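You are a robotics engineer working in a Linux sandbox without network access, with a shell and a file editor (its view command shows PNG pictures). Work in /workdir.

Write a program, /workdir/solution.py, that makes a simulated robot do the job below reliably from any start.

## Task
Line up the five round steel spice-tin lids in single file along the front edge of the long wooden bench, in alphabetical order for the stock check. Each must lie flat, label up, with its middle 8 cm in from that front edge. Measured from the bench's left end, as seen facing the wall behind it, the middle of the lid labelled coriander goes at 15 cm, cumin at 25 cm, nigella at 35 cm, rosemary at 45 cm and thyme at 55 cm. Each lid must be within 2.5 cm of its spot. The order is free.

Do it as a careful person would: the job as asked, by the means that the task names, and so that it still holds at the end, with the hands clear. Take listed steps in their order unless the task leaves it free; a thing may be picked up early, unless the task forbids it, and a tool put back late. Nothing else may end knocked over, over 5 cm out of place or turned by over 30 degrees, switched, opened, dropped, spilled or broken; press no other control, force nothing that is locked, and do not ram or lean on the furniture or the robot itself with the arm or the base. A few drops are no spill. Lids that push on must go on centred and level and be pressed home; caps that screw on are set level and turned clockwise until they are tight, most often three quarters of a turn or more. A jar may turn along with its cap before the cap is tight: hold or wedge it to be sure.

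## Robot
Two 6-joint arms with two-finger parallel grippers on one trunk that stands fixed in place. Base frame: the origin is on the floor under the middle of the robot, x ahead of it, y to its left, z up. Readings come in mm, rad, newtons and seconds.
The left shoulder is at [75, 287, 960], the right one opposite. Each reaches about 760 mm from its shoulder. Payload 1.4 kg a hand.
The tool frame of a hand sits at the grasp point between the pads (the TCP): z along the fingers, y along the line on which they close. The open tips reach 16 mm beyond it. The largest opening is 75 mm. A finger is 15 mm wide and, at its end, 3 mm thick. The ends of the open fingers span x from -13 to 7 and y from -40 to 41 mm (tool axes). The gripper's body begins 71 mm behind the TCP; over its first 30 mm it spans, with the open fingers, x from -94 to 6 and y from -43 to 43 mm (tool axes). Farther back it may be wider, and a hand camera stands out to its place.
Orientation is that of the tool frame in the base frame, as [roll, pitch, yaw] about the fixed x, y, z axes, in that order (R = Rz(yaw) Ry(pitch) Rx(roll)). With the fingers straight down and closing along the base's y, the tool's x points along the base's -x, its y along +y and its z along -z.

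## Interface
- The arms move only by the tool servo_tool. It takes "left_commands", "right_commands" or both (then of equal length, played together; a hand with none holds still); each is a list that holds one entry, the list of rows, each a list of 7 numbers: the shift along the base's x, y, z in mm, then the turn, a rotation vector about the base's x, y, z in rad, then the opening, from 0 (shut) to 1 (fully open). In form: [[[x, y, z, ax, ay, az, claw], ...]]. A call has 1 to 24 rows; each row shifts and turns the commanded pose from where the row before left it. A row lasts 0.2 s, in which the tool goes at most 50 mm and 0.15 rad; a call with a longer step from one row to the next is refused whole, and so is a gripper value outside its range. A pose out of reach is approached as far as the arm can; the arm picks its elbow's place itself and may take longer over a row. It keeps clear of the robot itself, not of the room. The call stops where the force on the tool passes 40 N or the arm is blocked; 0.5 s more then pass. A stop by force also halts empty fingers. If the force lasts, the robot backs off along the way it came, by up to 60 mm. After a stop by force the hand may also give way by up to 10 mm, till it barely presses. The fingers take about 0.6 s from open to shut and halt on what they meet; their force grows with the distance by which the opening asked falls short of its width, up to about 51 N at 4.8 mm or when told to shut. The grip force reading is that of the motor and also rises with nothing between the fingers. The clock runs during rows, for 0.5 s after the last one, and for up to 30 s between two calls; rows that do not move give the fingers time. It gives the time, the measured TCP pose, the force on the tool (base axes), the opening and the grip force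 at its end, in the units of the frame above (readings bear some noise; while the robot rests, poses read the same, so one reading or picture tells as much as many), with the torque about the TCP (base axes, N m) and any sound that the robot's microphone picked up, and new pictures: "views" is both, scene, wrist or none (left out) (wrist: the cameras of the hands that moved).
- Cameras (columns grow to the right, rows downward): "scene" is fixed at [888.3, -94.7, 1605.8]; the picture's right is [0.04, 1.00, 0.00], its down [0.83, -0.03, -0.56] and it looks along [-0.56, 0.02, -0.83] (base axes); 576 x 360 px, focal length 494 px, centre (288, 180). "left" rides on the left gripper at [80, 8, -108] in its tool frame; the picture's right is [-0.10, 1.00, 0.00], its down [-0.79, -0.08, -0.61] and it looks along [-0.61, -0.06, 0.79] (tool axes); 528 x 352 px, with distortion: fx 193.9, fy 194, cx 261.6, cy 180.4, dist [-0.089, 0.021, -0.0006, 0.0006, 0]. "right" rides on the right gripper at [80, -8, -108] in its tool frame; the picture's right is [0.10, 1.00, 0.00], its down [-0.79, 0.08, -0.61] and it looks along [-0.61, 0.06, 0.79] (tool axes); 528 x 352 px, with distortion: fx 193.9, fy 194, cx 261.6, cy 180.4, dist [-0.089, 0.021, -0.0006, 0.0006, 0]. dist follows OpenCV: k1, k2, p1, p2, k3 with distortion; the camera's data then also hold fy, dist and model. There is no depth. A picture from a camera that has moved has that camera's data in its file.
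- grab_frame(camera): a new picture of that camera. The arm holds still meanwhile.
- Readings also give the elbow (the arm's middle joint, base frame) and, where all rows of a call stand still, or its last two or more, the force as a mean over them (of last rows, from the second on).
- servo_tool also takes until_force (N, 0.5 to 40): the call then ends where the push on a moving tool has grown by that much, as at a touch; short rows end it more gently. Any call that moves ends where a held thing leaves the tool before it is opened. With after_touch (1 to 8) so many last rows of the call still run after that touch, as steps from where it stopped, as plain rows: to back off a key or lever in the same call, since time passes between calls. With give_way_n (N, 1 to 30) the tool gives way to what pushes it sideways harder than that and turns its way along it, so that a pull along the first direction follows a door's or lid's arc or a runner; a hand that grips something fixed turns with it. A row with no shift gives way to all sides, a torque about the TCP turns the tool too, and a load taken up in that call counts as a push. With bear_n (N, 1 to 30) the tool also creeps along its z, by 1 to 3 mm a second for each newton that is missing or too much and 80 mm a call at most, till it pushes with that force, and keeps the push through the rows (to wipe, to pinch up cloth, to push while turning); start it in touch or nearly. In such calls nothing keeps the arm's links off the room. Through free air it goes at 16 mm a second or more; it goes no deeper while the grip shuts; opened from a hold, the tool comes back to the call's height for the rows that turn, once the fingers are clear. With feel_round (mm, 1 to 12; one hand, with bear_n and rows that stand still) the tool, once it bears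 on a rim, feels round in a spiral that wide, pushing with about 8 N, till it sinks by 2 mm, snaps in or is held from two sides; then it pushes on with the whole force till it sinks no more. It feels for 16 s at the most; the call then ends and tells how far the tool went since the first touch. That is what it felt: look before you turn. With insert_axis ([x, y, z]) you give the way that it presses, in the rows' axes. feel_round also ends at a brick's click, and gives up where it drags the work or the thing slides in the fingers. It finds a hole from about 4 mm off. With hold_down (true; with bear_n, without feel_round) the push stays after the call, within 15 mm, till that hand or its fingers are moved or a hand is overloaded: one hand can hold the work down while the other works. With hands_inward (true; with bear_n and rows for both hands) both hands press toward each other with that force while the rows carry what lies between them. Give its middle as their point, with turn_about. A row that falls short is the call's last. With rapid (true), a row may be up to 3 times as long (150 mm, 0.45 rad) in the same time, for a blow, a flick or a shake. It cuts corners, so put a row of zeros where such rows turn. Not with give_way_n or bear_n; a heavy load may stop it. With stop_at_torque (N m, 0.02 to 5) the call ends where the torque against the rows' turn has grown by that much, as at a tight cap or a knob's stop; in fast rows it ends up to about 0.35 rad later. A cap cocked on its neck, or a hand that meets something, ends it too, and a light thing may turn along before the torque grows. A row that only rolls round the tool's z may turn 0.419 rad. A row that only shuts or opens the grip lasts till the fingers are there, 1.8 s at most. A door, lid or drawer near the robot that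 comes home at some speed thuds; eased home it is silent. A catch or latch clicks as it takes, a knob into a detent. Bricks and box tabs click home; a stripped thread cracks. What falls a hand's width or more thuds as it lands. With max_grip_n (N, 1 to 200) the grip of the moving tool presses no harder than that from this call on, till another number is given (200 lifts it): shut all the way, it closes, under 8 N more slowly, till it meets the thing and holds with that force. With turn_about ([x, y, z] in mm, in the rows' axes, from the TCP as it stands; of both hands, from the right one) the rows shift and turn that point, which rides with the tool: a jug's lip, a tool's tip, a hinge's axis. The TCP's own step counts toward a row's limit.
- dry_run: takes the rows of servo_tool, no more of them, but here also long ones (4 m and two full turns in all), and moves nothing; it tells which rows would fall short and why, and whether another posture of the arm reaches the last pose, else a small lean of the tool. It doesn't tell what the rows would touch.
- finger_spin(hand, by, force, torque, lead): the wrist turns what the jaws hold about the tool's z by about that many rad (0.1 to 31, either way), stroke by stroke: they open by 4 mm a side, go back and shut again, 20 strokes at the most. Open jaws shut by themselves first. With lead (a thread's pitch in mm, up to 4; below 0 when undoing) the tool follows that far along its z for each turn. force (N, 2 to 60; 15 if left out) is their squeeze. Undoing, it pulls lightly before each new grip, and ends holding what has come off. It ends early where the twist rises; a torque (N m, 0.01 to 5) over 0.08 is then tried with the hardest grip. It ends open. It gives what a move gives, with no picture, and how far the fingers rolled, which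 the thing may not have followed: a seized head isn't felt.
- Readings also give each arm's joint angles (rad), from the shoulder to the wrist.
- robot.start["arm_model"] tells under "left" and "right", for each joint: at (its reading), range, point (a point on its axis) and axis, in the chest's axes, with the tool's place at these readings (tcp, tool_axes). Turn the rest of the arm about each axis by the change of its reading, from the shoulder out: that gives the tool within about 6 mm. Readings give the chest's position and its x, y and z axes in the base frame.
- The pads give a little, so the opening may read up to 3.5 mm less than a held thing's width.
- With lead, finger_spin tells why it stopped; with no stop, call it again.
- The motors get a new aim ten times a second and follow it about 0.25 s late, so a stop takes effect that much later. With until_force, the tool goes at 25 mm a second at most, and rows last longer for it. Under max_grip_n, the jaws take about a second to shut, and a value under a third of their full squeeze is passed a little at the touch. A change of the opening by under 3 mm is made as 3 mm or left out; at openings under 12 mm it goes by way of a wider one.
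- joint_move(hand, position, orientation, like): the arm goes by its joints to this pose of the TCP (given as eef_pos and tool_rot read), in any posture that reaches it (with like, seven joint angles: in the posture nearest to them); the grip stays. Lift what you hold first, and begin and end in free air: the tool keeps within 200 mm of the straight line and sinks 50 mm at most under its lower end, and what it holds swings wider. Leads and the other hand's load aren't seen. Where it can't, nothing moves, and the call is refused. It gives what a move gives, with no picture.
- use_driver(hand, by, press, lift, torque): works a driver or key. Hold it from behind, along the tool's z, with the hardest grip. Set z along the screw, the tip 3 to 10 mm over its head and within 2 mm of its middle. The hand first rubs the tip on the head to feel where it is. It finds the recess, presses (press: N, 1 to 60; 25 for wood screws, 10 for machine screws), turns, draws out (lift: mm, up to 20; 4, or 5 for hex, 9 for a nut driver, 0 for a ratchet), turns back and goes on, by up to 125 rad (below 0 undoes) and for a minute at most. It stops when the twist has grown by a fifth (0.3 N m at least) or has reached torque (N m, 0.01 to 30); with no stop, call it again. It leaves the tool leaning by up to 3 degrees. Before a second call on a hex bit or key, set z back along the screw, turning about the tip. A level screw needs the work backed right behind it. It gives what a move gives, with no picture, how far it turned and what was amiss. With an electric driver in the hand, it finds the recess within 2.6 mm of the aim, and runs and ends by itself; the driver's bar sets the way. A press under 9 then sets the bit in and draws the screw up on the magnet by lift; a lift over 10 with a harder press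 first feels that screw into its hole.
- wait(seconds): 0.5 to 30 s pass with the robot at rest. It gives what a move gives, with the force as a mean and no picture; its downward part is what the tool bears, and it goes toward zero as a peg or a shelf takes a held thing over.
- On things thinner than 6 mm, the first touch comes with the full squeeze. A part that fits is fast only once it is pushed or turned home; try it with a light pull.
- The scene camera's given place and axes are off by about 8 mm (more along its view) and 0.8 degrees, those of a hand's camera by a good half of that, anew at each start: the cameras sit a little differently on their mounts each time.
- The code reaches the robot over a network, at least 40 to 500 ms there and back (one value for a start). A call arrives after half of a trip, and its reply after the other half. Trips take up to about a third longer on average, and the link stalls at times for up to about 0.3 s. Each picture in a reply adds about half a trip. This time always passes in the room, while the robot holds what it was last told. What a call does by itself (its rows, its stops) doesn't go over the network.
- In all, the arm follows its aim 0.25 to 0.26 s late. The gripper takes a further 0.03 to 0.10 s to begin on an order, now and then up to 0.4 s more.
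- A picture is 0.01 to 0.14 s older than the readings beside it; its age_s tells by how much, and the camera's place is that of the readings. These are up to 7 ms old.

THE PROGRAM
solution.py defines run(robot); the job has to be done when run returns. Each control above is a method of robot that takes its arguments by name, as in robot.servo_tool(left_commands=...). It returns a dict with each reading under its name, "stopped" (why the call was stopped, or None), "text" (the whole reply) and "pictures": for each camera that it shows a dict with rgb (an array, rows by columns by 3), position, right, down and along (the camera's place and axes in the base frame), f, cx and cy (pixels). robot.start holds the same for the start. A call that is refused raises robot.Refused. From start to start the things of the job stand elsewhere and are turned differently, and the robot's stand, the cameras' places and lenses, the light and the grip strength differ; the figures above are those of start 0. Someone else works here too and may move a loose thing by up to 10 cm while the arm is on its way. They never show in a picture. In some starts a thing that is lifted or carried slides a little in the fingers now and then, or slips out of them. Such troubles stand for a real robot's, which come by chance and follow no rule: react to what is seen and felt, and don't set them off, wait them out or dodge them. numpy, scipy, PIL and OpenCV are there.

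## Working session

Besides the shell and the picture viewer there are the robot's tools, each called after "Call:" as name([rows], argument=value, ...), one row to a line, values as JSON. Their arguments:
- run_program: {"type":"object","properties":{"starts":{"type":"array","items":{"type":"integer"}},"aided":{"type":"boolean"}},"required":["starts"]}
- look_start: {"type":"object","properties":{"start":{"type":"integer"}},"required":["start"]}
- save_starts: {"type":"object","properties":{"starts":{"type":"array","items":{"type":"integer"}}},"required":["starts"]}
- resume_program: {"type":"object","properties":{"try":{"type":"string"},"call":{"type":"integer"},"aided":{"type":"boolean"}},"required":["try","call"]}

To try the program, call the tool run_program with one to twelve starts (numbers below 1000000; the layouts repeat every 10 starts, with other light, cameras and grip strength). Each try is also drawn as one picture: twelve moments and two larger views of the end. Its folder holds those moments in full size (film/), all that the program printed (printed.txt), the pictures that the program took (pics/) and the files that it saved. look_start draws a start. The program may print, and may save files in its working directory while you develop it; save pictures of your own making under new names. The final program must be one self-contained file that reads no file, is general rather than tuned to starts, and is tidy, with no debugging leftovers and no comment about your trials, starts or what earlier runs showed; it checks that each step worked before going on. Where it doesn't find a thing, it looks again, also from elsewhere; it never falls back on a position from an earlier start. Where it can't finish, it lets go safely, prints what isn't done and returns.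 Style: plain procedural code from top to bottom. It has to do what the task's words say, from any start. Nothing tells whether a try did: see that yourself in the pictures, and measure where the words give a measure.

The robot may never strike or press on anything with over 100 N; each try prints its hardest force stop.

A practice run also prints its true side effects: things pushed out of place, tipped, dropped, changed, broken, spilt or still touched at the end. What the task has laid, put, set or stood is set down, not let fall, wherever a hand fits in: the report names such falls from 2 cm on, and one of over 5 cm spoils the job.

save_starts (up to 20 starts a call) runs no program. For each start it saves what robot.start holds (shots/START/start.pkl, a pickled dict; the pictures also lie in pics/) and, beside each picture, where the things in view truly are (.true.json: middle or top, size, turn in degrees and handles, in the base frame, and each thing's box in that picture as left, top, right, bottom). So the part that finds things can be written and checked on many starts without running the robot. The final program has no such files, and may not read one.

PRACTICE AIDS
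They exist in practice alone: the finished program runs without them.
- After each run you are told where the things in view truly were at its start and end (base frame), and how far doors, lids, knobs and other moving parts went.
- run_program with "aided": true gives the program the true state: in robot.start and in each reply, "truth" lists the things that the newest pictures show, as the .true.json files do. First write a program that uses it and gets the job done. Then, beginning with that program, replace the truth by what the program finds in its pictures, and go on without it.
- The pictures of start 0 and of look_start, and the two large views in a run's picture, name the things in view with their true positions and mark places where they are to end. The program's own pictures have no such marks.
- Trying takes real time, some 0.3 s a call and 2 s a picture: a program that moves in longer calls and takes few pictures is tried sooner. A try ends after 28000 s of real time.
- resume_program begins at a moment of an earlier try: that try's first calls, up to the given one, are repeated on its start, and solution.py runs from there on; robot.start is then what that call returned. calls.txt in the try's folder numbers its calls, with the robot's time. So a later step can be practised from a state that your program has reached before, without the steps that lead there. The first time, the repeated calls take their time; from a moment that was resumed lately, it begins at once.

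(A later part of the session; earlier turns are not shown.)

View /workdir/dev/w.png

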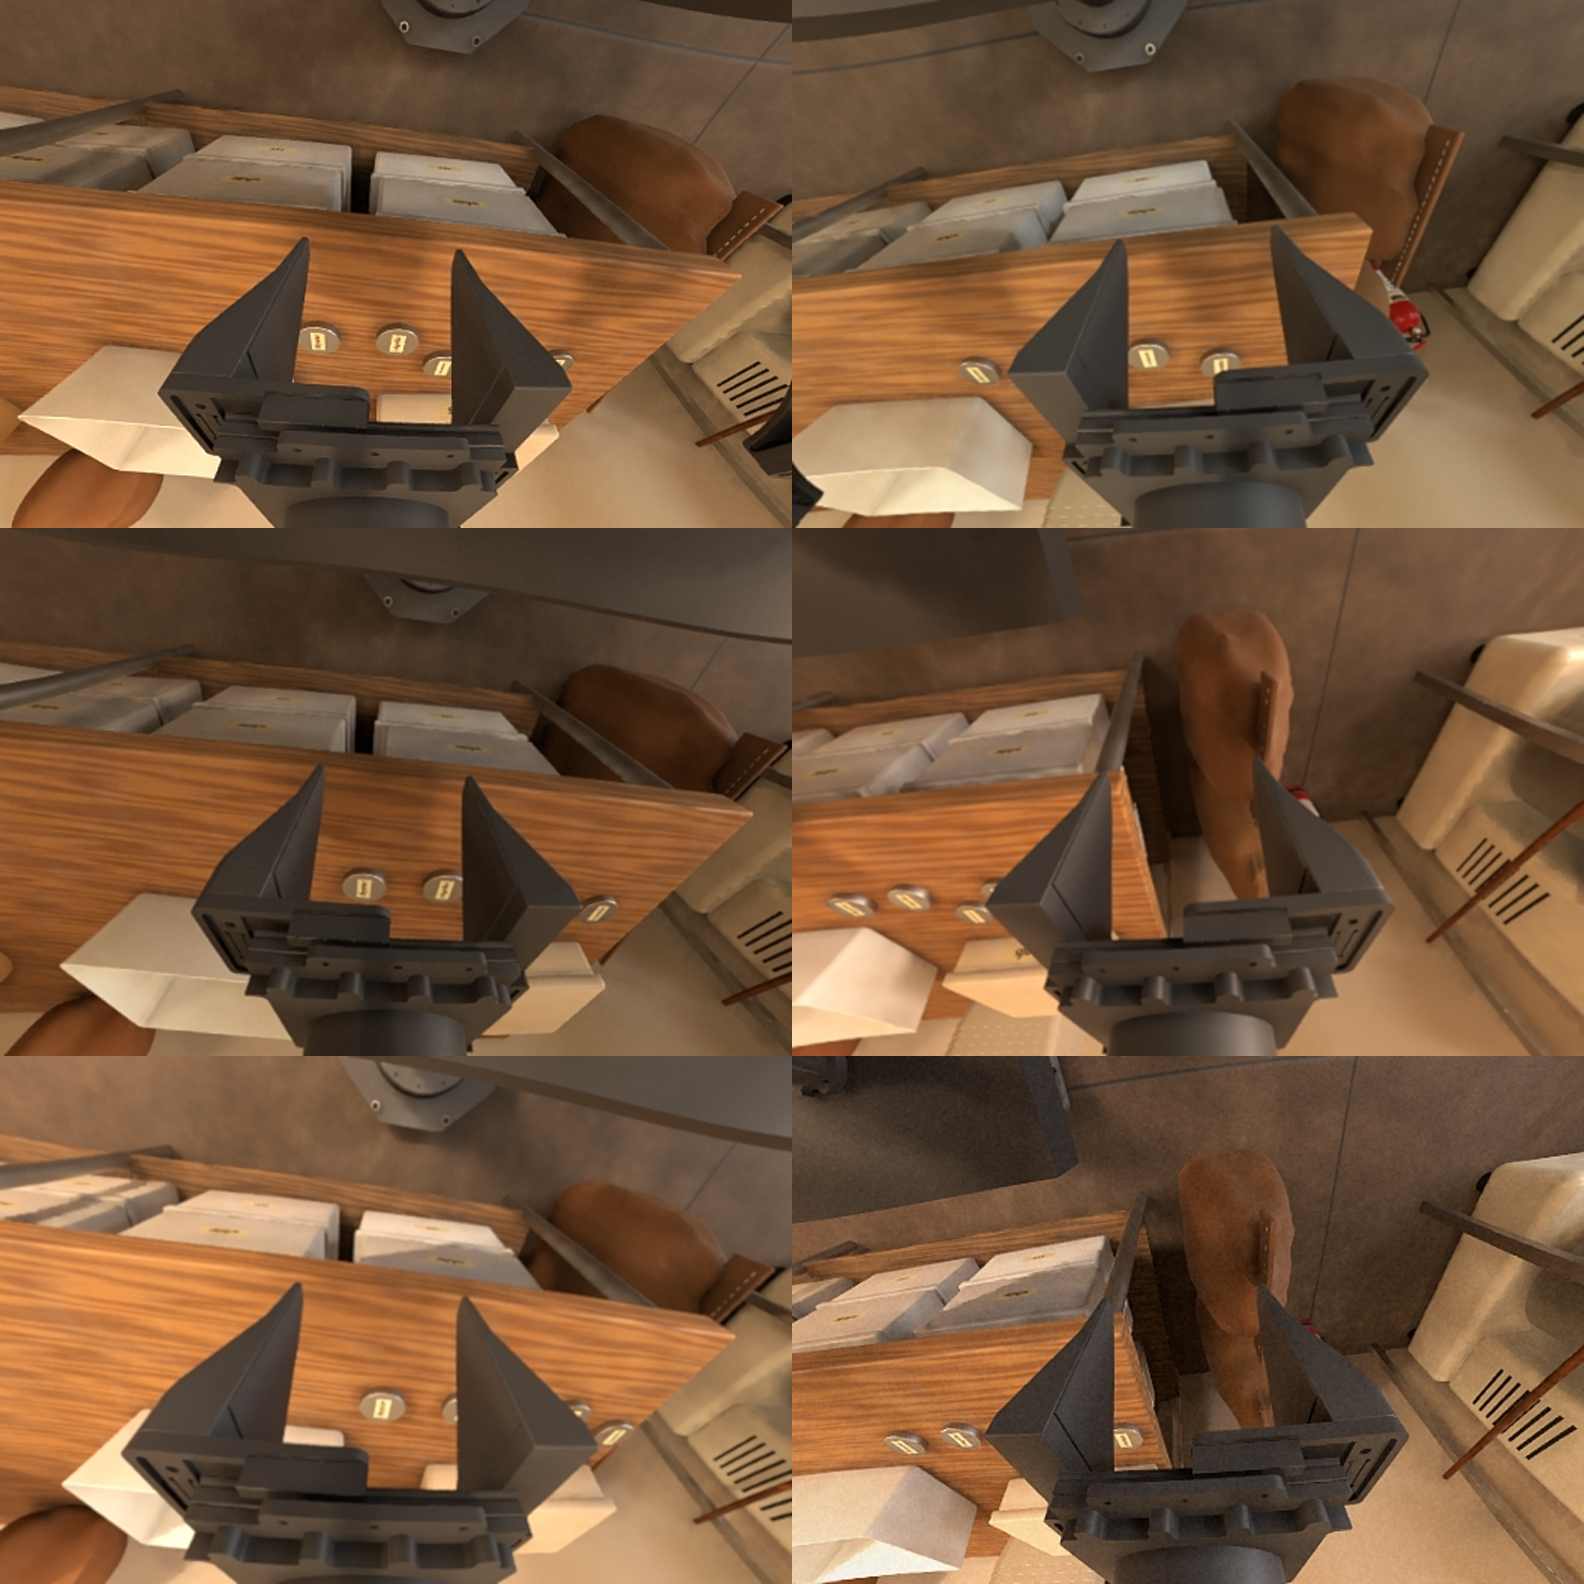

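View /workdir/runs/002_start3/pics/000_scene.png

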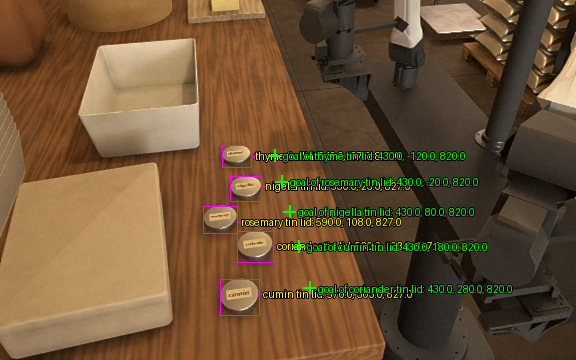

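```bash
cd /workdir; ls -R runs; cat > dev/common.py <<'E'
import pickle,json,numpy as np,cv2
def load(i):
    return pickle.load(open(f'/workdir/shots/{i}/start.pkl','rb'))
def truth(i):
    th={}
    for c in ('scene','left','right'):
        t=json.load(open(f'/workdir/shots/{i}/pics/000_{c}.true.json'))
        for x in t['things']:
            if 'lid' in x['name']: th[x['name'].split()[0]]=np.array(x['centre'])
    return th
def proj(p,P):
    d=np.asarray(P,float)-p['position']
    x=d@p['right'];y=d@p['down'];z=d@p['along']
    x=x/z;y=y/z
    if 'dist' in p:
        k1,k2,p1,p2,k3=p['dist'];r2=x*x+y*y;g=1+k1*r2+k2*r2*r2+k3*r2**3
        x,y=x*g+2*p1*x*y+p2*(r2+2*x*x),y*g+p1*(r2+2*y*y)+2*p2*x*y
    return np.stack([p['f']*x+p['cx'],p.get('fy',p['f'])*y+p['cy']],-1)
def ortho(p,z,x0,x1,y0,y1,s):
    xs=np.arange(x1,x0,-s);ys=np.arange(y1,y0,-s)
    X,Y=np.meshgrid(xs,ys,indexing='ij')
    uv=proj(p,np.stack([X,Y,np.full_like(X,z)],-1)).astype(np.float32)
    return cv2.remap(p['rgb'],uv[...,0],uv[...,1],cv2.INTER_CUBIC)
E
cat > dev/o1.py <<'E'
import sys; sys.path.insert(0,'/workdir/dev')
from common import *
ims=[]
for i in (0,3,5,7,12,13,15,18):
    s=load(i);t=truth(i);c=t['coriander']
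    o=ortho(s['pictures']['scene'],820.,c[0]-250,c[0]+350,c[1]-650,c[1]+550,1.5)
    ims.append(o[:400,:800])
m=np.vstack([np.hstack(ims[r*2:r*2+2]) for r in range(4)])
cv2.imwrite('dev/o.png',m[:,:,::-1])
E
python3 dev/o1.py
```

```text
runs:
002_start3

runs/002_start3:
pics

runs/002_start3/pics:
000_left.json
000_left.png
000_right.json
000_right.png
000_scene.json
000_scene.png
```

View /workdir/dev/o.png

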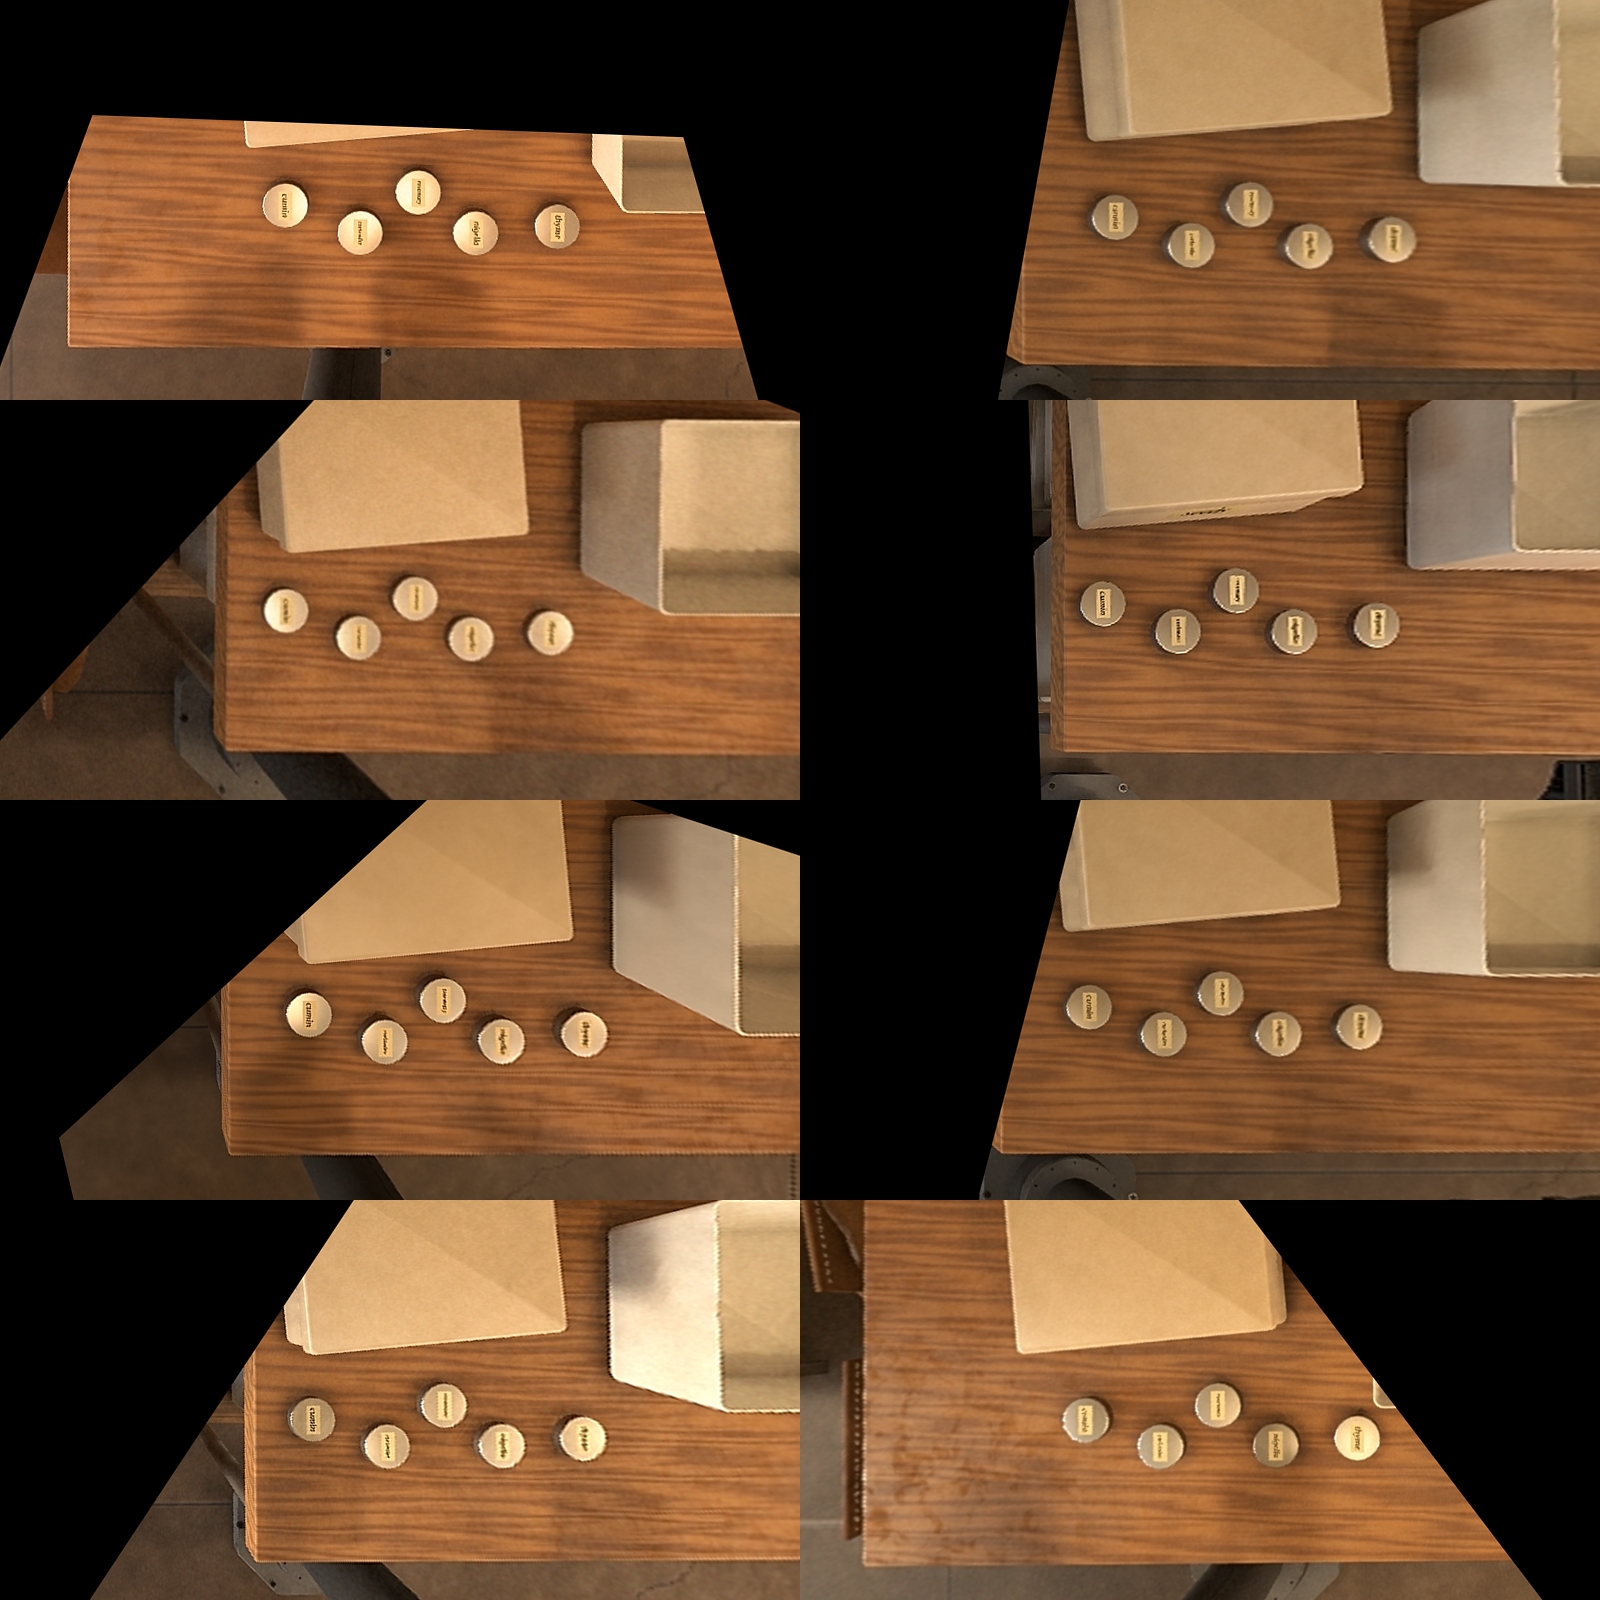

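```bash
cd /workdir; cat > dev/kin.py <<'E'
import sys; sys.path.insert(0,'/workdir/dev')
from common import *
from scipy.spatial.transform import Rotation as Rot
from scipy.optimize import least_squares
def fk(m,q,chest=np.array([0,0,960.]),allp=False):
    R=np.eye(3);t=np.zeros(3);pts=[]
    for i in range(7):
        a=np.array(m['axis'][i]);p=np.array(m['point'][i])
        pts.append(R@p+t+chest)
        if np.linalg.norm(a)<.5: continue
        Ri=cv2.Rodrigues(a/np.linalg.norm(a)*(q[i]-m['at'][i]))[0]
        t=t+R@(p-Ri@p);R=R@Ri
    P=R@np.array(m['tcp'])+t+chest;A=R@np.array(m['tool_axes']).T
    return (P,A,pts) if allp else (P,A)
def toolR(psi,th):
    z=np.array([np.sin(th),0,-np.cos(th)]);x=np.array([-np.cos(th),0,-np.sin(th)]);y=np.array([0,1,0.])
    return Rot.from_euler('z',psi).as_matrix()@np.stack([x,y,z],1)
def ik(m,P,R,q0=None):
    idx=[0,1,3,4,5,6];rg=np.array(m['range'])[idx]
    def f(v):
        q=np.zeros(7);q[idx]=v;p,a=fk(m,q)
        return np.r_[p-P,200*Rot.from_matrix(a@R.T).as_rotvec()]
    v0=np.clip(np.array(m['at'] if q0 is None else q0)[idx],rg[:,0]+.01,rg[:,1]-.01)
    r=least_squares(f,v0,bounds=(rg[:,0],rg[:,1]),max_nfev=60)
    q=np.zeros(7);q[idx]=r.x
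    return q,np.linalg.norm(r.fun)
if __name__=='__main__':
    np.set_printoptions(precision=2,suppress=True,linewidth=200)
    m=load(0)['arm_model']['left']
    for q in ([0,0,0,0,0,np.pi/2,0],[0,np.pi/2,0,0,0,np.pi/2,0],[0,0,0,np.pi/2,np.pi/2,np.pi/2,0]):
        P,A,pts=fk(m,q,allp=True);print(q,P,A,np.array(pts),sep='\n')
    ths=[-60,-50,-40,-30,-20,-10,0,10,20,30,35,40,45]
    print('psi',ths)
    for psi in (0,20,40,60,80,100,120,140,160,180):
        row=[]
        for th in ths:
            best=0;q0=[0,.8,0,1,1,1.57,-np.radians(min(psi,110))]
            for r in range(440,760,10):
                q,e=ik(m,np.array([60+r,300,838.]),toolR(np.radians(psi),np.radians(th)),q0)
                if e<1: best=r;q0=q
                elif best: break
            row.append(best)
        print(psi,row,flush=True)
E
time python3 dev/kin.py
```

```text
[0, 0, 0, 0, 0, 1.5707963267948966, 0]
[  63.93  300.02 1709.27]
[[ 1.  0. -0.]
 [-0.  1. -0.]
 [ 0.  0.  1.]]
[[  60.    300.    919.1 ]
 [  80.04  299.96  960.  ]
 [  80.04  299.96  960.  ]
 [  79.97  300.   1223.97]
 [  19.94  299.95 1468.94]
 [ -19.59  300.04 1542.91]
 [  19.91  300.01 1578.24]]
[0, 1.5707963267948966, 0, 0, 0, 1.5707963267948966, 0]
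[829.31 300.01 976.11]
[[ 0.  0.  1.]
 [-0.  1. -0.]
 [-1. -0.  0.]]
[[  60.    300.    919.1 ]
 [  80.04  299.96  960.  ]
 [  80.04  299.96  960.  ]
 [ 344.01  300.    960.07]
 [ 588.98  299.95 1020.1 ]
 [ 662.95  300.03 1059.63]
 [ 698.28  300.01 1020.13]]
[0, 0, 0, 1.5707963267948966, 1.5707963267948966, 1.5707963267948966, 0]
[ 280.96  300.02 1043.67]
[[-1. -0.  0.]
 [-0.  1. -0.]
 [-0. -0. -1.]]
[[  60.    300.    919.1 ]
 [  80.04  299.96  960.  ]
 [  80.04  299.96  960.  ]
 [  79.97  300.   1223.97]
 [ 324.94  299.95 1284.  ]
 [ 364.48  300.03 1210.03]
 [ 324.98  300.01 1174.7 ]]
psi [-60, -50, -40, -30, -20, -10, 0, 10, 20, 30, 35, 40, 45]
0 [0, 0, 0, 0, 0, 0, 470, 520, 560, 600, 620, 650, 670]
20 [0, 0, 0, 0, 0, 0, 480, 520, 560, 600, 620, 640, 660]
40 [0, 0, 0, 0, 0, 450, 480, 520, 550, 580, 600, 620, 630]
60 [0, 0, 0, 0, 440, 470, 500, 520, 540, 560, 570, 580, 590]
80 [0, 0, 450, 470, 490, 500, 510, 520, 520, 530, 530, 530, 530]
100 [0, 0, 0, 0, 0, 0, 0, 0, 0, 0, 0, 0, 0]
120 [0, 0, 0, 0, 0, 0, 0, 0, 0, 0, 0, 0, 0]
140 [0, 0, 0, 0, 0, 0, 0, 0, 0, 0, 0, 0, 0]
160 [0, 0, 0, 0, 0, 0, 0, 0, 0, 0, 0, 0, 0]
180 [0, 0, 0, 0, 0, 0, 0, 0, 0, 0, 0, 0, 0]
real	1m18.880s
user	1m18.841s
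sys	0m0.100s
```

```bash
cd /workdir; cat > dev/lib0.py <<'E'
import numpy as np, cv2, pickle
from scipy.spatial.transform import Rotation as Rot
np.set_printoptions(precision=1,suppress=True,linewidth=200)
BASE={'left':np.array([60,300.]),'right':np.array([60,-300.])}
LOG=[]
CMD={}
def toolR(psi,th):
    z=np.array([np.sin(th),0,-np.cos(th)]);x=np.array([-np.cos(th),0,-np.sin(th)]);y=np.array([0,1,0.])
    return Rot.from_euler('z',psi).as_matrix()@np.stack([x,y,z],1)
def pose(r,h): return np.array(r[h+'_eef_pos']),Rot.from_euler('xyz',r[h+'_tool_rot']).as_matrix()
def init(robot):
    for h in BASE: CMD[h]=list(pose(robot.start,h))+[1.0]
    LOG.append(('start',robot.start))
def go(robot,h,P,R=None,g=None,step=40,views='none',tag='',hold=0,**kw):
    p0,R0,g0=CMD[h]
    R=R0 if R is None else R; g=g0 if g is None else g
    d=np.array(P,float)-p0;w=Rot.from_matrix(R@R0.T).as_rotvec()
    n=int(max(1,np.ceil(np.linalg.norm(d)/step),np.ceil(np.linalg.norm(w)/.13)))
    rows=[[*(d/n),*(w/n),g]]*n+[[0,0,0,0,0,0,g]]*hold
    rows=[[float(v) for v in r] for r in rows]
    for i in range(0,len(rows),24):
        last=i+24>=len(rows)
        a={h+'_commands':[rows[i:i+24]]}
        if last and views!='none': a['views']=views
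        r=robot.servo_tool(**a,**kw)
        if r['stopped']: break
    CMD[h]=[np.array(P,float),R,g]
    p,A=pose(r,h)
    print(tag,h,'t',r['time'],'cmd',np.array(P,float),'err',p-P,'rot',np.degrees(Rot.from_matrix(A@R.T).as_rotvec()),'F',r[h+'_force'],'w',r[h+'_gripper_width'],r[h+'_grasp_force'],'q',r[h+'_joint angles'],r['stopped'])
    LOG.append((tag,r))
    return r
def save(): pickle.dump(LOG,open('log.pkl','wb'))
def lids(r): return {t['name'].split()[0]:np.array(t['centre']) for t in r['truth'] if 'lid' in t['name']}
E
cat dev/lib0.py > solution.py; cat >> solution.py <<'E'
def run(robot):
    init(robot)
    print(robot.start['truth'])
    L=lids(robot.start)
    try:
        for h,n,th in (('right','nigella',15),('right','rosemary',25),('left','cumin',30)):
            c=L[n];d=c[:2]-BASE[h];psi=np.arctan2(d[1],d[0]);R=toolR(psi,np.radians(th))
            r=go(robot,h,[c[0]-40*np.cos(psi),c[1]-40*np.sin(psi),980],R,views='both',tag=n)
            print(r['text'])
            go(robot,h,CMD[h][0],tag='still');go(robot,h,CMD[h][0],tag='still')
            for z in (930,890):
                go(robot,h,[c[0],c[1],z],views='wrist',tag=n)
            go(robot,h,CMD[h][0],tag='still',views='both')
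            for dv in ([0,2,0],[0,2,0],[0,2,0],[0,2,0],[0,-2,0],[0,-2,0],[0,-2,0],[0,-2,0],[0,0,2],[0,0,2],[0,0,2],[0,0,2],[0,0,-2],[0,0,-2],[0,0,-2],[0,0,-2]):
                go(robot,h,CMD[h][0]+dv,tag='small')
            go(robot,h,[c[0]-40*np.cos(psi),c[1]-40*np.sin(psi),980],tag='up')
            if n=='rosemary': go(robot,h,[300,-300,1000],toolR(0,0),tag='park')
    finally: save()
E
```

```text
(no output)
```

Call:
run_program(starts=[0], aided=true)

```text
start 0: the program ran to its end; ended at 73 s after 70 calls; force stops 0; side effects: none; picture: runs/003_start0/film.png
truly, at the start (base frame, mm): coriander tin lid middle [530.0, -57.0, 827.0], turned 180.0 degrees; long bench top [480.0, -450.0, 820.0], turned 180.0 degrees; cumin tin lid middle [570.0, 53.0, 827.0], turned 180.0 degrees; nigella tin lid middle [530.0, -227.0, 827.0], turned 180.0 degrees; rosemary tin lid middle [590.0, -142.0, 827.0], turned 180.0 degrees; thyme tin lid middle [540.0, -347.0, 827.0], turned 180.0 degrees
truly, at the end (base frame, mm): coriander tin lid middle [530.0, -57.0, 827.0], turned 180.0 degrees; long bench top [480.0, -450.0, 820.0], turned 180.0 degrees; cumin tin lid middle [570.0, 53.0, 827.0], turned 180.0 degrees; nigella tin lid middle [530.0, -227.0, 827.0], turned 180.0 degrees; rosemary tin lid middle [590.0, -142.0, 827.0], turned 180.0 degrees; thyme tin lid middle [540.0, -347.0, 827.0], turned 180.0 degrees; seed box lid middle [820.0, -67.0, 899.0], turned -85.0 degrees; seed box middle [820.0, -67.0, 863.0], turned -85.0 degrees
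1, 0.813, 1.573, 0.002] None
small left t 59.2 cmd [570.  59. 890.] err [-0.2 -0.1 -1.7] rot [0.2 0.3 0.4] F [5.8, -2.7, 1.2] w 75.0 0.0 q [0.442, 0.925, 0.0, 0.887, 0.813, 1.571, -0.002] None
small left t 60.1 cmd [570.  61. 890.] err [-0.7 -1.1 -2.9] rot [0.2 0.4 0.4] F [4.2, -2.5, 1.7] w 75.0 0.1 q [0.44, 0.925, 0.0, 0.89, 0.812, 1.569, -0.003] None
small left t 61.0 cmd [570.  59. 890.] err [-1.  -0.2 -2.9] rot [0.2 0.4 0.3] F [5.9, -3.4, 2.0] w 75.0 0.0 q [0.443, 0.925, 0.0, 0.89, 0.812, 1.571, -0.002] None
small left t 62.0 cmd [570.  57. 890.] err [-1.   1.7 -2.9] rot [0.2 0.4 0.3] F [-0.1, -0.7, -0.6] w 75.0 0.0 q [0.443, 0.925, 0.0, 0.888, 0.812, 1.571, -0.002] None
small left t 62.9 cmd [570.  55. 890.] err [-0.9  2.  -2.3] rot [0.2 0.3 0.3] F [-10.3, 5.4, -1.7] w 75.0 0.1 q [0.445, 0.927, 0.0, 0.885, 0.813, 1.571, -0.002] None
small left t 63.8 cmd [570.  53. 890.] err [0.9 2.1 1.6] rot [-0.1 -0.2  0.2] F [-6.5, 3.8, -1.4] w 75.0 0.1 q [0.447, 0.929, 0.0, 0.871, 0.815, 1.571, -0.002] None
small left t 64.7 cmd [570.  53. 892.] err [0.4 2.5 0.2] rot [-0.  -0.1  0.2] F [-5.9, 3.1, -1.1] w 75.0 0.1 q [0.447, 0.927, 0.0, 0.867, 0.82, 1.571, -0.002] None
small left t 65.6 cmd [570.  53. 894.] err [ 0.   2.6 -1.8] rot [ 0.  -0.   0.2] F [-4.0, 3.4, -1.1] w 75.0 0.1 q [0.447, 0.927, 0.0, 0.869, 0.822, 1.571, -0.002] None
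small left t 66.5 cmd [570.  53. 896.] err [ 0.4  2.2 -0.1] rot [-0.  -0.1  0.2] F [-8.8, 5.0, -2.3] w 75.0 0.0 q [0.447, 0.929, 0.0, 0.852, 0.836, 1.571, -0.002] None
small left t 67.4 cmd [570.  53. 898.] err [-0.6  2.6 -1.3] rot [0.  0.1 0.1] F [-4.9, 2.6, -1.2] w 75.0 0.1 q [0.447, 0.929, 0.0, 0.848, 0.843, 1.571, -0.002] None
small left t 68.4 cmd [570.  53. 896.] err [-0.5  2.5  0.6] rot [0.  0.1 0.1] F [0.0, 0.7, 0.2] w 75.0 0.1 q [0.447, 0.929, 0.0, 0.85, 0.841, 1.571, -0.002] None
small left t 69.3 cmd [570.  53. 894.] err [-0.3  2.4  2.7] rot [-0. -0.  0.] F [1.2, 0.0, 0.8] w 75.0 0.0 q [0.447, 0.929, 0.0, 0.85, 0.84, 1.571, -0.002] None
small left t 70.2 cmd [570.  53. 892.] err [-0.1  2.3  4.6] rot [ 0.  -0.   0.2] F [-2.8, 1.0, -0.8] w 75.0 0.1 q [0.447, 0.929, 0.0, 0.848, 0.84, 1.571, -0.002] None
small left t 71.1 cmd [570.  53. 890.] err [1.1 1.6 6.6] rot [-0.1 -0.3  0. ] F [-0.1, -0.3, 1.0] w 75.0 0.0 q [0.449, 0.929, 0.0, 0.852, 0.833, 1.571, -0.002] None
up left t 72.4 cmd [534.   70.4 980. ] err [ 0.4  2.1 -8.4] rot [0.4 0.8 0. ] F [4.2, -2.4, -0.4] w 75.0 0.1 q [0.447, 0.752, 0.0, 0.859, 1.023, 1.569, -0.003] None
```

```bash
cd /workdir; ls runs/003_start0 runs/003_start0/pics runs/003_start0/film; tail -n +2 runs/003_start0/printed.txt | cut -c1-200 | head -75
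```

```text
runs/003_start0:
calls.txt
film
film.png
log.pkl
pics
printed.txt
solution.py

runs/003_start0/film:
00_0s.png
01_2s.png
02_13s.png
03_19s.png
04_25s.png
05_30s.png
06_42s.png
07_49s.png
08_51s.png
09_56s.png
10_67s.png
11_73s.png

runs/003_start0/pics:
000_left.json
000_left.png
000_right.json
000_right.png
000_scene.json
000_scene.png
001_right.json
001_right.png
001_scene.json
001_scene.png
004_right.json
004_right.png
005_right.json
005_right.png
006_right.json
006_right.png
006_scene.json
006_scene.png
026_right.json
026_right.png
026_scene.json
026_scene.png
029_right.json
029_right.png
030_right.json
030_right.png
031_right.json
031_right.png
031_scene.json
031_scene.png
053_left.json
053_left.png
053_scene.json
053_scene.png
056_left.json
056_left.png
057_left.json
057_left.png
058_left.json
058_left.png
058_scene.json
058_scene.png
nigella right t 2.0 cmd [ 490.5 -233.1  980. ] err [-3.2 -2.8  2.3] rot [-0.2  0.1 -0.2] F [5.9, 1.9, 2.7] w 75.0 0.0 q [0.15, 0.579, 0.0, 1.052, 1.25, 1.574, -0.002] None
time: 2.0
left_eef_pos: [261.2, 81.8, 990.2]
left_tool_rot: [3.14, 0.004, 3.136]
left_force: [0.1, -0.3, 0.0]
left_wrist_torque: [-0.02, 0.01, 0.01]
left_gripper_width: 75.0
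left_grasp_force: 0.0
left_joint angles: [0.73, 0.213, 0.0, 1.546, 1.379, 1.574, 0.724]
left_elbow: [117.2, 249.2, 1217.9]
right_eef_pos: [487.3, -235.9, 982.3]
right_tool_rot: [-3.138, 0.26, -2.99]
right_force: [5.9, 1.9, 2.7]
right_wrist_torque: [-0.06, 0.09, -0.04]
right_gripper_width: 75.0
right_grasp_force: 0.0
right_joint angles: [0.15, 0.579, 0.0, 1.052, 1.25, 1.574, -0.002]
right_elbow: [223.1, -275.1, 1181.0]
right joints allow a turn about the tool's z of: [2.094, -2.094]
chest position: [-0.0, -0.0, 960.0]
chest axes: [[1.0, 0.0, 0.0], [0.0, 1.0, 0.0], [0.0, 0.0, 1.0]]
still right t 3.2 cmd [ 490.5 -233.1  980. ] err [-2.2 -2.7  2. ] rot [-0.2 -0.2 -0.1] F [2.5, 0.6, 1.7] w 75.0 0.0 q [0.15, 0.579, 0.0, 1.052, 1.244, 1.574, -0.002] None
still right t 4.1 cmd [ 490.5 -233.1  980. ] err [-2.2 -2.7  2. ] rot [-0.2 -0.2 -0.2] F [2.0, 1.3, 2.5] w 75.0 0.0 q [0.15, 0.579, 0.0, 1.052, 1.244, 1.574, -0.002] None
nigella right t 5.2 cmd [ 530. -227.  930.] err [-5.4 -3.3  1.9] rot [-0.2  0.2 -0.2] F [-9.5, -0.7, -3.3] w 75.0 0.0 q [0.15, 0.752, 0.0, 0.97, 1.164, 1.574, -0.002] None
nigella right t 6.2 cmd [ 530. -227.  890.] err [ 0.2 -2.   5.1] rot [-0.1 -0.8 -0.1] F [0.7, 0.6, 2.2] w 75.0 0.1 q [0.152, 0.752, 0.0, 1.115, 0.997, 1.574, -0.002] None
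still right t 7.3 cmd [ 530. -227.  890.] err [ 0.1 -2.   5.1] rot [-0.1 -0.8 -0.1] F [1.7, 0.7, 2.1] w 75.0 0.1 q [0.152, 0.752, 0.0, 1.115, 0.997, 1.574, -0.002] None
small right t 8.6 cmd [ 530. -225.  890.] err [-0.2 -2.9  5. ] rot [-0.1 -0.8  0. ] F [-6.2, -1.2, -0.4] w 75.0 0.0 q [0.154, 0.754, 0.0, 1.115, 0.998, 1.574, -0.002] None
small right t 9.5 cmd [ 530. -223.  890.] err [-0.6 -3.3  4.3] rot [-0.1 -0.7 -0.1] F [-4.1, -0.9, -0.8] w 75.0 0.0 q [0.157, 0.754, 0.0, 1.115, 0.998, 1.574, 0.002] None
small right t 10.4 cmd [ 530. -221.  890.] err [-0.7 -3.   3. ] rot [-0.  -0.5 -0.1] F [-5.5, -1.7, 0.0] w 75.0 0.2 q [0.162, 0.759, 0.0, 1.114, 0.998, 1.574, 0.007] None
small right t 11.3 cmd [ 530. -219.  890.] err [ 0.2 -3.1  2.7] rot [ 0.  -0.6  0. ] F [-5.4, -1.2, -0.2] w 75.0 0.0 q [0.164, 0.764, 0.0, 1.103, 1.002, 1.574, 0.009] None
small right t 12.2 cmd [ 530. -221.  890.] err [ 0.5 -1.9  2.8] rot [ 0.  -0.6 -0.1] F [-4.0, -1.3, -0.6] w 75.0 0.0 q [0.162, 0.764, 0.0, 1.103, 1.002, 1.574, 0.009] None
small right t 13.2 cmd [ 530. -223.  890.] err [ 0.7 -1.   2.9] rot [ 0.  -0.6 -0.2] F [-3.0, -0.4, -1.2] w 75.0 0.2 q [0.161, 0.764, 0.0, 1.103, 1.002, 1.574, 0.009] None
small right t 14.1 cmd [ 530. -225.  890.] err [0.8 0.6 2.9] rot [ 0.  -0.6 -0.2] F [-4.2, -0.3, -0.4] w 75.0 0.1 q [0.161, 0.764, 0.0, 1.103, 1.002, 1.574, 0.009] None
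small right t 15.0 cmd [ 530. -227.  890.] err [1.  0.4 3.1] rot [ 0.  -0.6 -0.2] F [1.2, 0.9, 0.7] w 75.0 0.1 q [0.155, 0.764, 0.0, 1.105, 1.0, 1.574, 0.005] None
small right t 15.9 cmd [ 530. -227.  892.] err [0.  0.1 0.9] rot [-0.  -0.3 -0.2] F [-3.2, -0.1, -1.3] w 75.0 0.0 q [0.155, 0.764, 0.0, 1.103, 1.007, 1.574, 0.005] None
small right t 16.8 cmd [ 530. -227.  894.] err [-0.7  0.4 -1.2] rot [-0.1 -0.2 -0.3] F [-4.5, -0.1, -1.9] w 75.0 0.1 q [0.155, 0.764, 0.0, 1.103, 1.009, 1.574, 0.005] None
small right t 17.8 cmd [ 530. -227.  896.] err [-0.5  0.2 -0.5] rot [-0.1 -0.2 -0.3] F [-5.0, -0.5, -1.5] w 75.0 0.0 q [0.155, 0.764, 0.0, 1.093, 1.019, 1.574, 0.005] None
small right t 18.7 cmd [ 530. -227.  898.] err [ 0.2 -0.1 -0.6] rot [-0.1 -0.2 -0.3] F [-4.3, 0.3, -1.6] w 75.0 0.0 q [0.155, 0.766, 0.0, 1.084, 1.026, 1.574, 0.003] None
small right t 19.6 cmd [ 530. -227.  896.] err [0.1 0.  1.4] rot [-0.  -0.3 -0.2] F [-0.8, -0.3, 0.8] w 75.0 0.1 q [0.155, 0.764, 0.0, 1.084, 1.026, 1.574, 0.003] None
small right t 20.5 cmd [ 530. -227.  894.] err [0.7 0.1 3.3] rot [-0.  -0.4 -0.2] F [2.1, 1.2, 2.5] w 75.0 0.1 q [0.155, 0.764, 0.0, 1.086, 1.023, 1.574, 0.003] None
small right t 21.4 cmd [ 530. -227.  892.] err [1.2 0.6 4.7] rot [ 0.  -0.6 -0.2] F [7.2, 2.2, 1.7] w 75.0 0.0 q [0.155, 0.764, 0.0, 1.089, 1.018, 1.574, 0.003] None
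small right t 22.3 cmd [ 530. -227.  890.] err [1.7 0.4 6. ] rot [ 0.  -0.6 -0.2] F [1.0, 0.3, 1.0] w 75.0 0.1 q [0.155, 0.764, 0.0, 1.091, 1.012, 1.574, 0.003] None
up right t 23.7 cmd [ 490.5 -233.1  980. ] err [-2.4 -2.1 -9.2] rot [-0.3  0.5 -0.2] F [5.2, 1.6, 0.1] w 75.0 0.1 q [0.152, 0.585, 0.0, 1.091, 1.215, 1.574, 0.0] None
rosemary right t 25.1 cmd [ 551.7 -153.4  980. ] err [-3.7 -3.5  1.6] rot [ 0.1  0.3 -0.1] F [-6.8, -2.5, -1.8] w 75.0 0.0 q [0.284, 0.782, 0.0, 0.744, 1.185, 1.567, -0.002] None
time: 25.1
left_eef_pos: [261.2, 81.8, 990.3]
left_tool_rot: [3.14, 0.004, 3.136]
left_force: [-0.8, -0.9, -0.4]
left_wrist_torque: [0.03, 0.0, -0.02]
left_gripper_width: 75.0
left_grasp_force: 0.0
left_joint angles: [0.73, 0.213, 0.0, 1.546, 1.379, 1.574, 0.724]
left_elbow: [117.0, 248.9, 1217.9]
right_eef_pos: [548.0, -156.9, 981.6]
right_tool_rot: [3.138, 0.431, -2.855]
right_force: [-6.8, -2.5, -1.8]
right_wrist_torque: [-0.01, 0.05, 0.01]
right_gripper_width: 75.0
right_grasp_force: 0.0
right_joint angles: [0.284, 0.782, 0.0, 0.744, 1.185, 1.567, -0.002]
right_elbow: [258.0, -242.2, 1147.1]
right joints allow a turn about the tool's z of: [2.094, -2.094]
chest position: [-0.0, -0.0, 960.0]
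chest axes: [[1.0, 0.0001, 0.0], [-0.0001, 1.0, 0.0], [0.0, 0.0, 1.0]]
still right t 26.2 cmd [ 551.7 -153.4  980. ] err [-3.6 -3.6  1.6] rot [-0.   0.3 -0.1] F [-5.0, -1.5, -1.8] w 75.0 0.1 q [0.284, 0.784, 0.0, 0.742, 1.185, 1.567, -0.002] None
still right t 27.1 cmd [ 551.7 -153.4  980. ] err [-3.6 -3.6  1.6] rot [-0.   0.3 -0.1] F [-5.2, -1.8, -2.2] w 75.0 0.0 q [0.284, 0.784, 0.0, 0.742, 1.185, 1.567, -0.002] None
rosemary right t 28.2 cmd [ 590. -142.  930.] err [-5.5 -2.9 -2.6] rot [-0.4  1.6 -0.2] F [-3.7, -1.1, -0.6] w 75.0 0.1 q [0.286, 1.079, 0.0, 0.408, 1.246, 1.569, 0.0] None
rosemary right t 29.3 cmd [ 590. -142.  890.] err [ 0.5 -1.8  0.9] rot [ 0.2 -0.3 -0.1] F [6.5, 0.8, 0.9] w 75.0 0.1 q [0.286, 0.976, 0.0, 0.761, 0.963, 1.567, 0.0] None
still right t 30.3 cmd [ 590. -142.  890.] err [ 0.1 -1.4  7.5] rot [ 0.4 -0.9 -0.1] F [-13.6, -4.4, -2.3] w 75.0 0.0 q [0.286, 0.956, 0.0, 0.771, 0.96, 1.567, 0.0] None
small right t 31.4 cmd [ 590. -140.  890.] err [ 0.4 -1.1  4.2] rot [ 0.3 -0.3 -0. ] F [-14.8, -5.6, -2.4] w 75.0 0.0 q [0.29, 0.977, 0.0, 0.744, 0.976, 1.569, 0.002] None
small right t 32.4 cmd [ 590. -138.  890.] err [ 0.5 -0.9  4.7] rot [ 0.3 -0.4  0.1] F [-8.1, -2.7, -1.6] w 75.0 0.0 q [0.293, 0.983, 0.0, 0.733, 0.981, 1.569, 0.003] None
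small right t 33.3 cmd [ 590. -136.  890.] err [ 0.8 -0.6  4.9] rot [ 0.4 -0.4  0.1] F [-8.0, -1.8, -1.8] w 75.0 0.0 q [0.298, 0.99, 0.0, 0.719, 0.988, 1.569, 0.007] None
small right t 34.2 cmd [ 590. -134.  890.] err [ 0.7 -0.9  4.8] rot [ 0.4 -0.4  0.1] F [-7.9, -2.6, -1.9] w 75.0 0.1 q [0.3, 0.991, 0.0, 0.716, 0.988, 1.569, 0.01] None
small right t 35.1 cmd [ 590. -136.  890.] err [0.7 0.7 5.1] rot [ 0.5 -0.5  0.1] F [6.1, 1.1, 2.1] w 75.0 0.1 q [0.3, 0.99, 0.0, 0.719, 0.986, 1.569, 0.009] None
small right t 36.0 cmd [ 590. -138.  890.] err [-0.5  0.8  2. ] rot [ 0.3 -0.1  0. ] F [4.0, 1.1, 1.7] w 75.0 0.0 q [0.297, 0.988, 0.0, 0.733, 0.981, 1.569, 0.009] None
```

View /workdir/runs/003_start0/film.png

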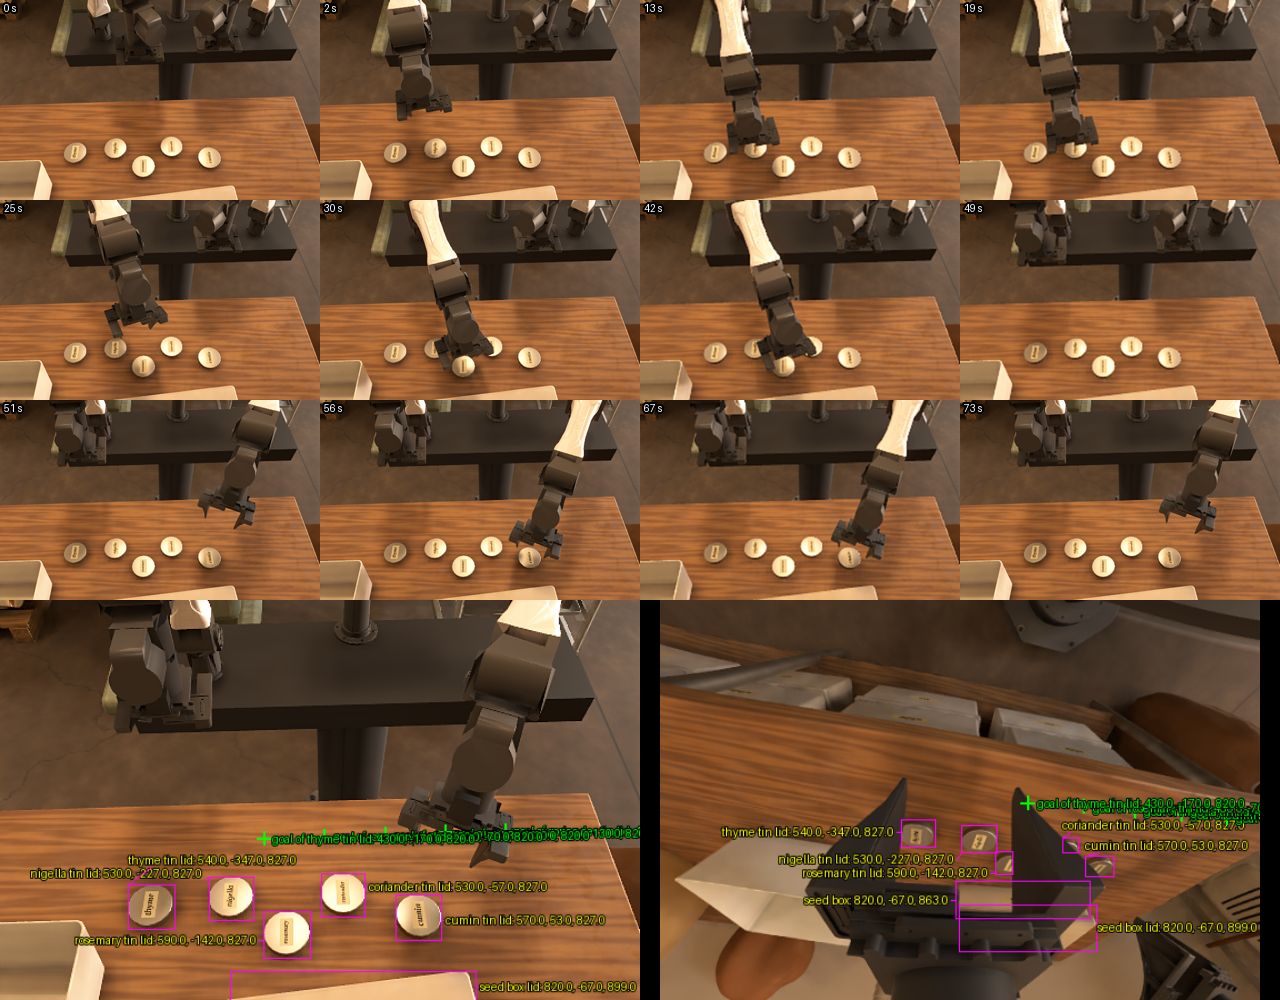

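```bash
cd /workdir; cat > dev/tile.py <<'E'
import sys,cv2,numpy as np
out,cols,sc=sys.argv[1],int(sys.argv[2]),float(sys.argv[3])
ims=[]
for f in sys.argv[4:]:
    im=cv2.imread(f);im=cv2.resize(im,None,fx=sc,fy=sc,interpolation=cv2.INTER_CUBIC if sc>1 else cv2.INTER_AREA)
    cv2.putText(im,f.split('/')[-1],(4,14),0,.5,(0,255,255),1);ims.append(im)
H=max(i.shape[0] for i in ims);W=max(i.shape[1] for i in ims)
ims=[cv2.copyMakeBorder(i,0,H-i.shape[0],0,W-i.shape[1],0) for i in ims]
while len(ims)%cols: ims.append(np.zeros_like(ims[0]))
cv2.imwrite(out,np.vstack([np.hstack(ims[r:r+cols]) for r in range(0,len(ims),cols)]))
E
P=runs/003_start0/pics; python3 dev/tile.py dev/t.png 3 1 $P/001_right.png $P/004_right.png $P/006_right.png $P/026_right.png $P/029_right.png $P/031_right.png $P/053_left.png $P/056_left.png $P/058_left.png; head -1 runs/003_start0/printed.txt | cut -c1-300; python3 -c "
import pickle
L=pickle.load(open('runs/003_start0/log.pkl','rb'))
for t,r in L[:2]:
    print([k for k in r if k not in ('text',)])
seen={}
for t,r in L:
    for x in r.get('truth',[]): seen[x['name']]=x
for x in seen.values(): print(x)
"
```

```text
[{'name': 'coriander tin lid', 'centre': [530.0, -57.0, 827.0], 'size': [66.0, 69.0, 14.0], 'yaw': 180.0, 'tilt': 0, 'foot_top_z': [820.0, 834.0]}, {'name': 'long bench', 'top': [480.0, -450.0, 820.0], 'size': [200.0, 1400.0], 'yaw': 180.0}, {'name': 'cumin tin lid', 'centre': [570.0, 53.0, 827.0], 
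['stopped', 'time', 'left_eef_pos', 'left_tool_rot', 'left_force', 'left_wrist_torque', 'left_gripper_width', 'left_grasp_force', 'left_joint angles', 'left_elbow', 'right_eef_pos', 'right_tool_rot', 'right_force', 'right_wrist_torque', 'right_gripper_width', 'right_grasp_force', 'right_joint angles', 'right_elbow', 'chest position', 'chest axes', 'truth', 'pictures', 'arm_model']
['stopped', 'time', 'left_eef_pos', 'left_tool_rot', 'left_force', 'left_wrist_torque', 'left_gripper_width', 'left_grasp_force', 'left_joint angles', 'left_elbow', 'right_eef_pos', 'right_tool_rot', 'right_force', 'right_wrist_torque', 'right_gripper_width', 'right_grasp_force', 'right_joint angles', 'right_elbow', "right joints allow a turn about the tool's z of", 'chest position', 'chest axes', 'truth', 'pictures']
{'name': 'coriander tin lid', 'centre': [530.0, -57.0, 827.0], 'size': [66.0, 69.0, 14.0], 'yaw': 180.0, 'tilt': 0, 'foot_top_z': [820.0, 834.0]}
{'name': 'long bench', 'top': [480.0, -450.0, 820.0], 'size': [200.0, 1400.0], 'yaw': 180.0}
{'name': 'cumin tin lid', 'centre': [570.0, 53.0, 827.0], 'size': [66.0, 69.0, 14.0], 'yaw': 180.0, 'tilt': 0, 'foot_top_z': [820.0, 834.0]}
{'name': 'nigella tin lid', 'centre': [530.0, -227.0, 827.0], 'size': [66.0, 69.0, 14.0], 'yaw': 180.0, 'tilt': 0, 'foot_top_z': [820.0, 834.0]}
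{'name': 'rosemary tin lid', 'centre': [590.0, -142.0, 827.0], 'size': [66.0, 69.0, 14.0], 'yaw': 180.0, 'tilt': 0, 'foot_top_z': [820.0, 834.0]}
{'name': 'thyme tin lid', 'centre': [540.0, -347.0, 827.0], 'size': [66.0, 69.0, 14.0], 'yaw': 180.0, 'tilt': 0, 'foot_top_z': [820.0, 834.0]}
{'name': 'seed box lid', 'centre': [820.0, -67.0, 899.0], 'size': [340.0, 260.0, 22.0], 'yaw': -85.0, 'tilt': 0, 'foot_top_z': [888.0, 910.0]}
{'name': 'seed box', 'centre': [820.0, -67.0, 863.0], 'size': [330.0, 250.0, 87.0], 'yaw': -85.0, 'tilt': 0, 'foot_top_z': [820.0, 907.0]}
{'name': 'white dough box lid', 'centre': [620.0, 57.0, 609.0], 'size': [400.0, 360.0, 22.0], 'yaw': -90.0, 'tilt': 0, 'foot_top_z': [598.0, 620.0]}
{'name': 'white bench tub', 'centre': [740.0, -567.0, 885.0], 'size': [360.0, 260.0, 130.0], 'yaw': -90.0, 'tilt': 0, 'foot_top_z': [820.0, 950.0]}
```

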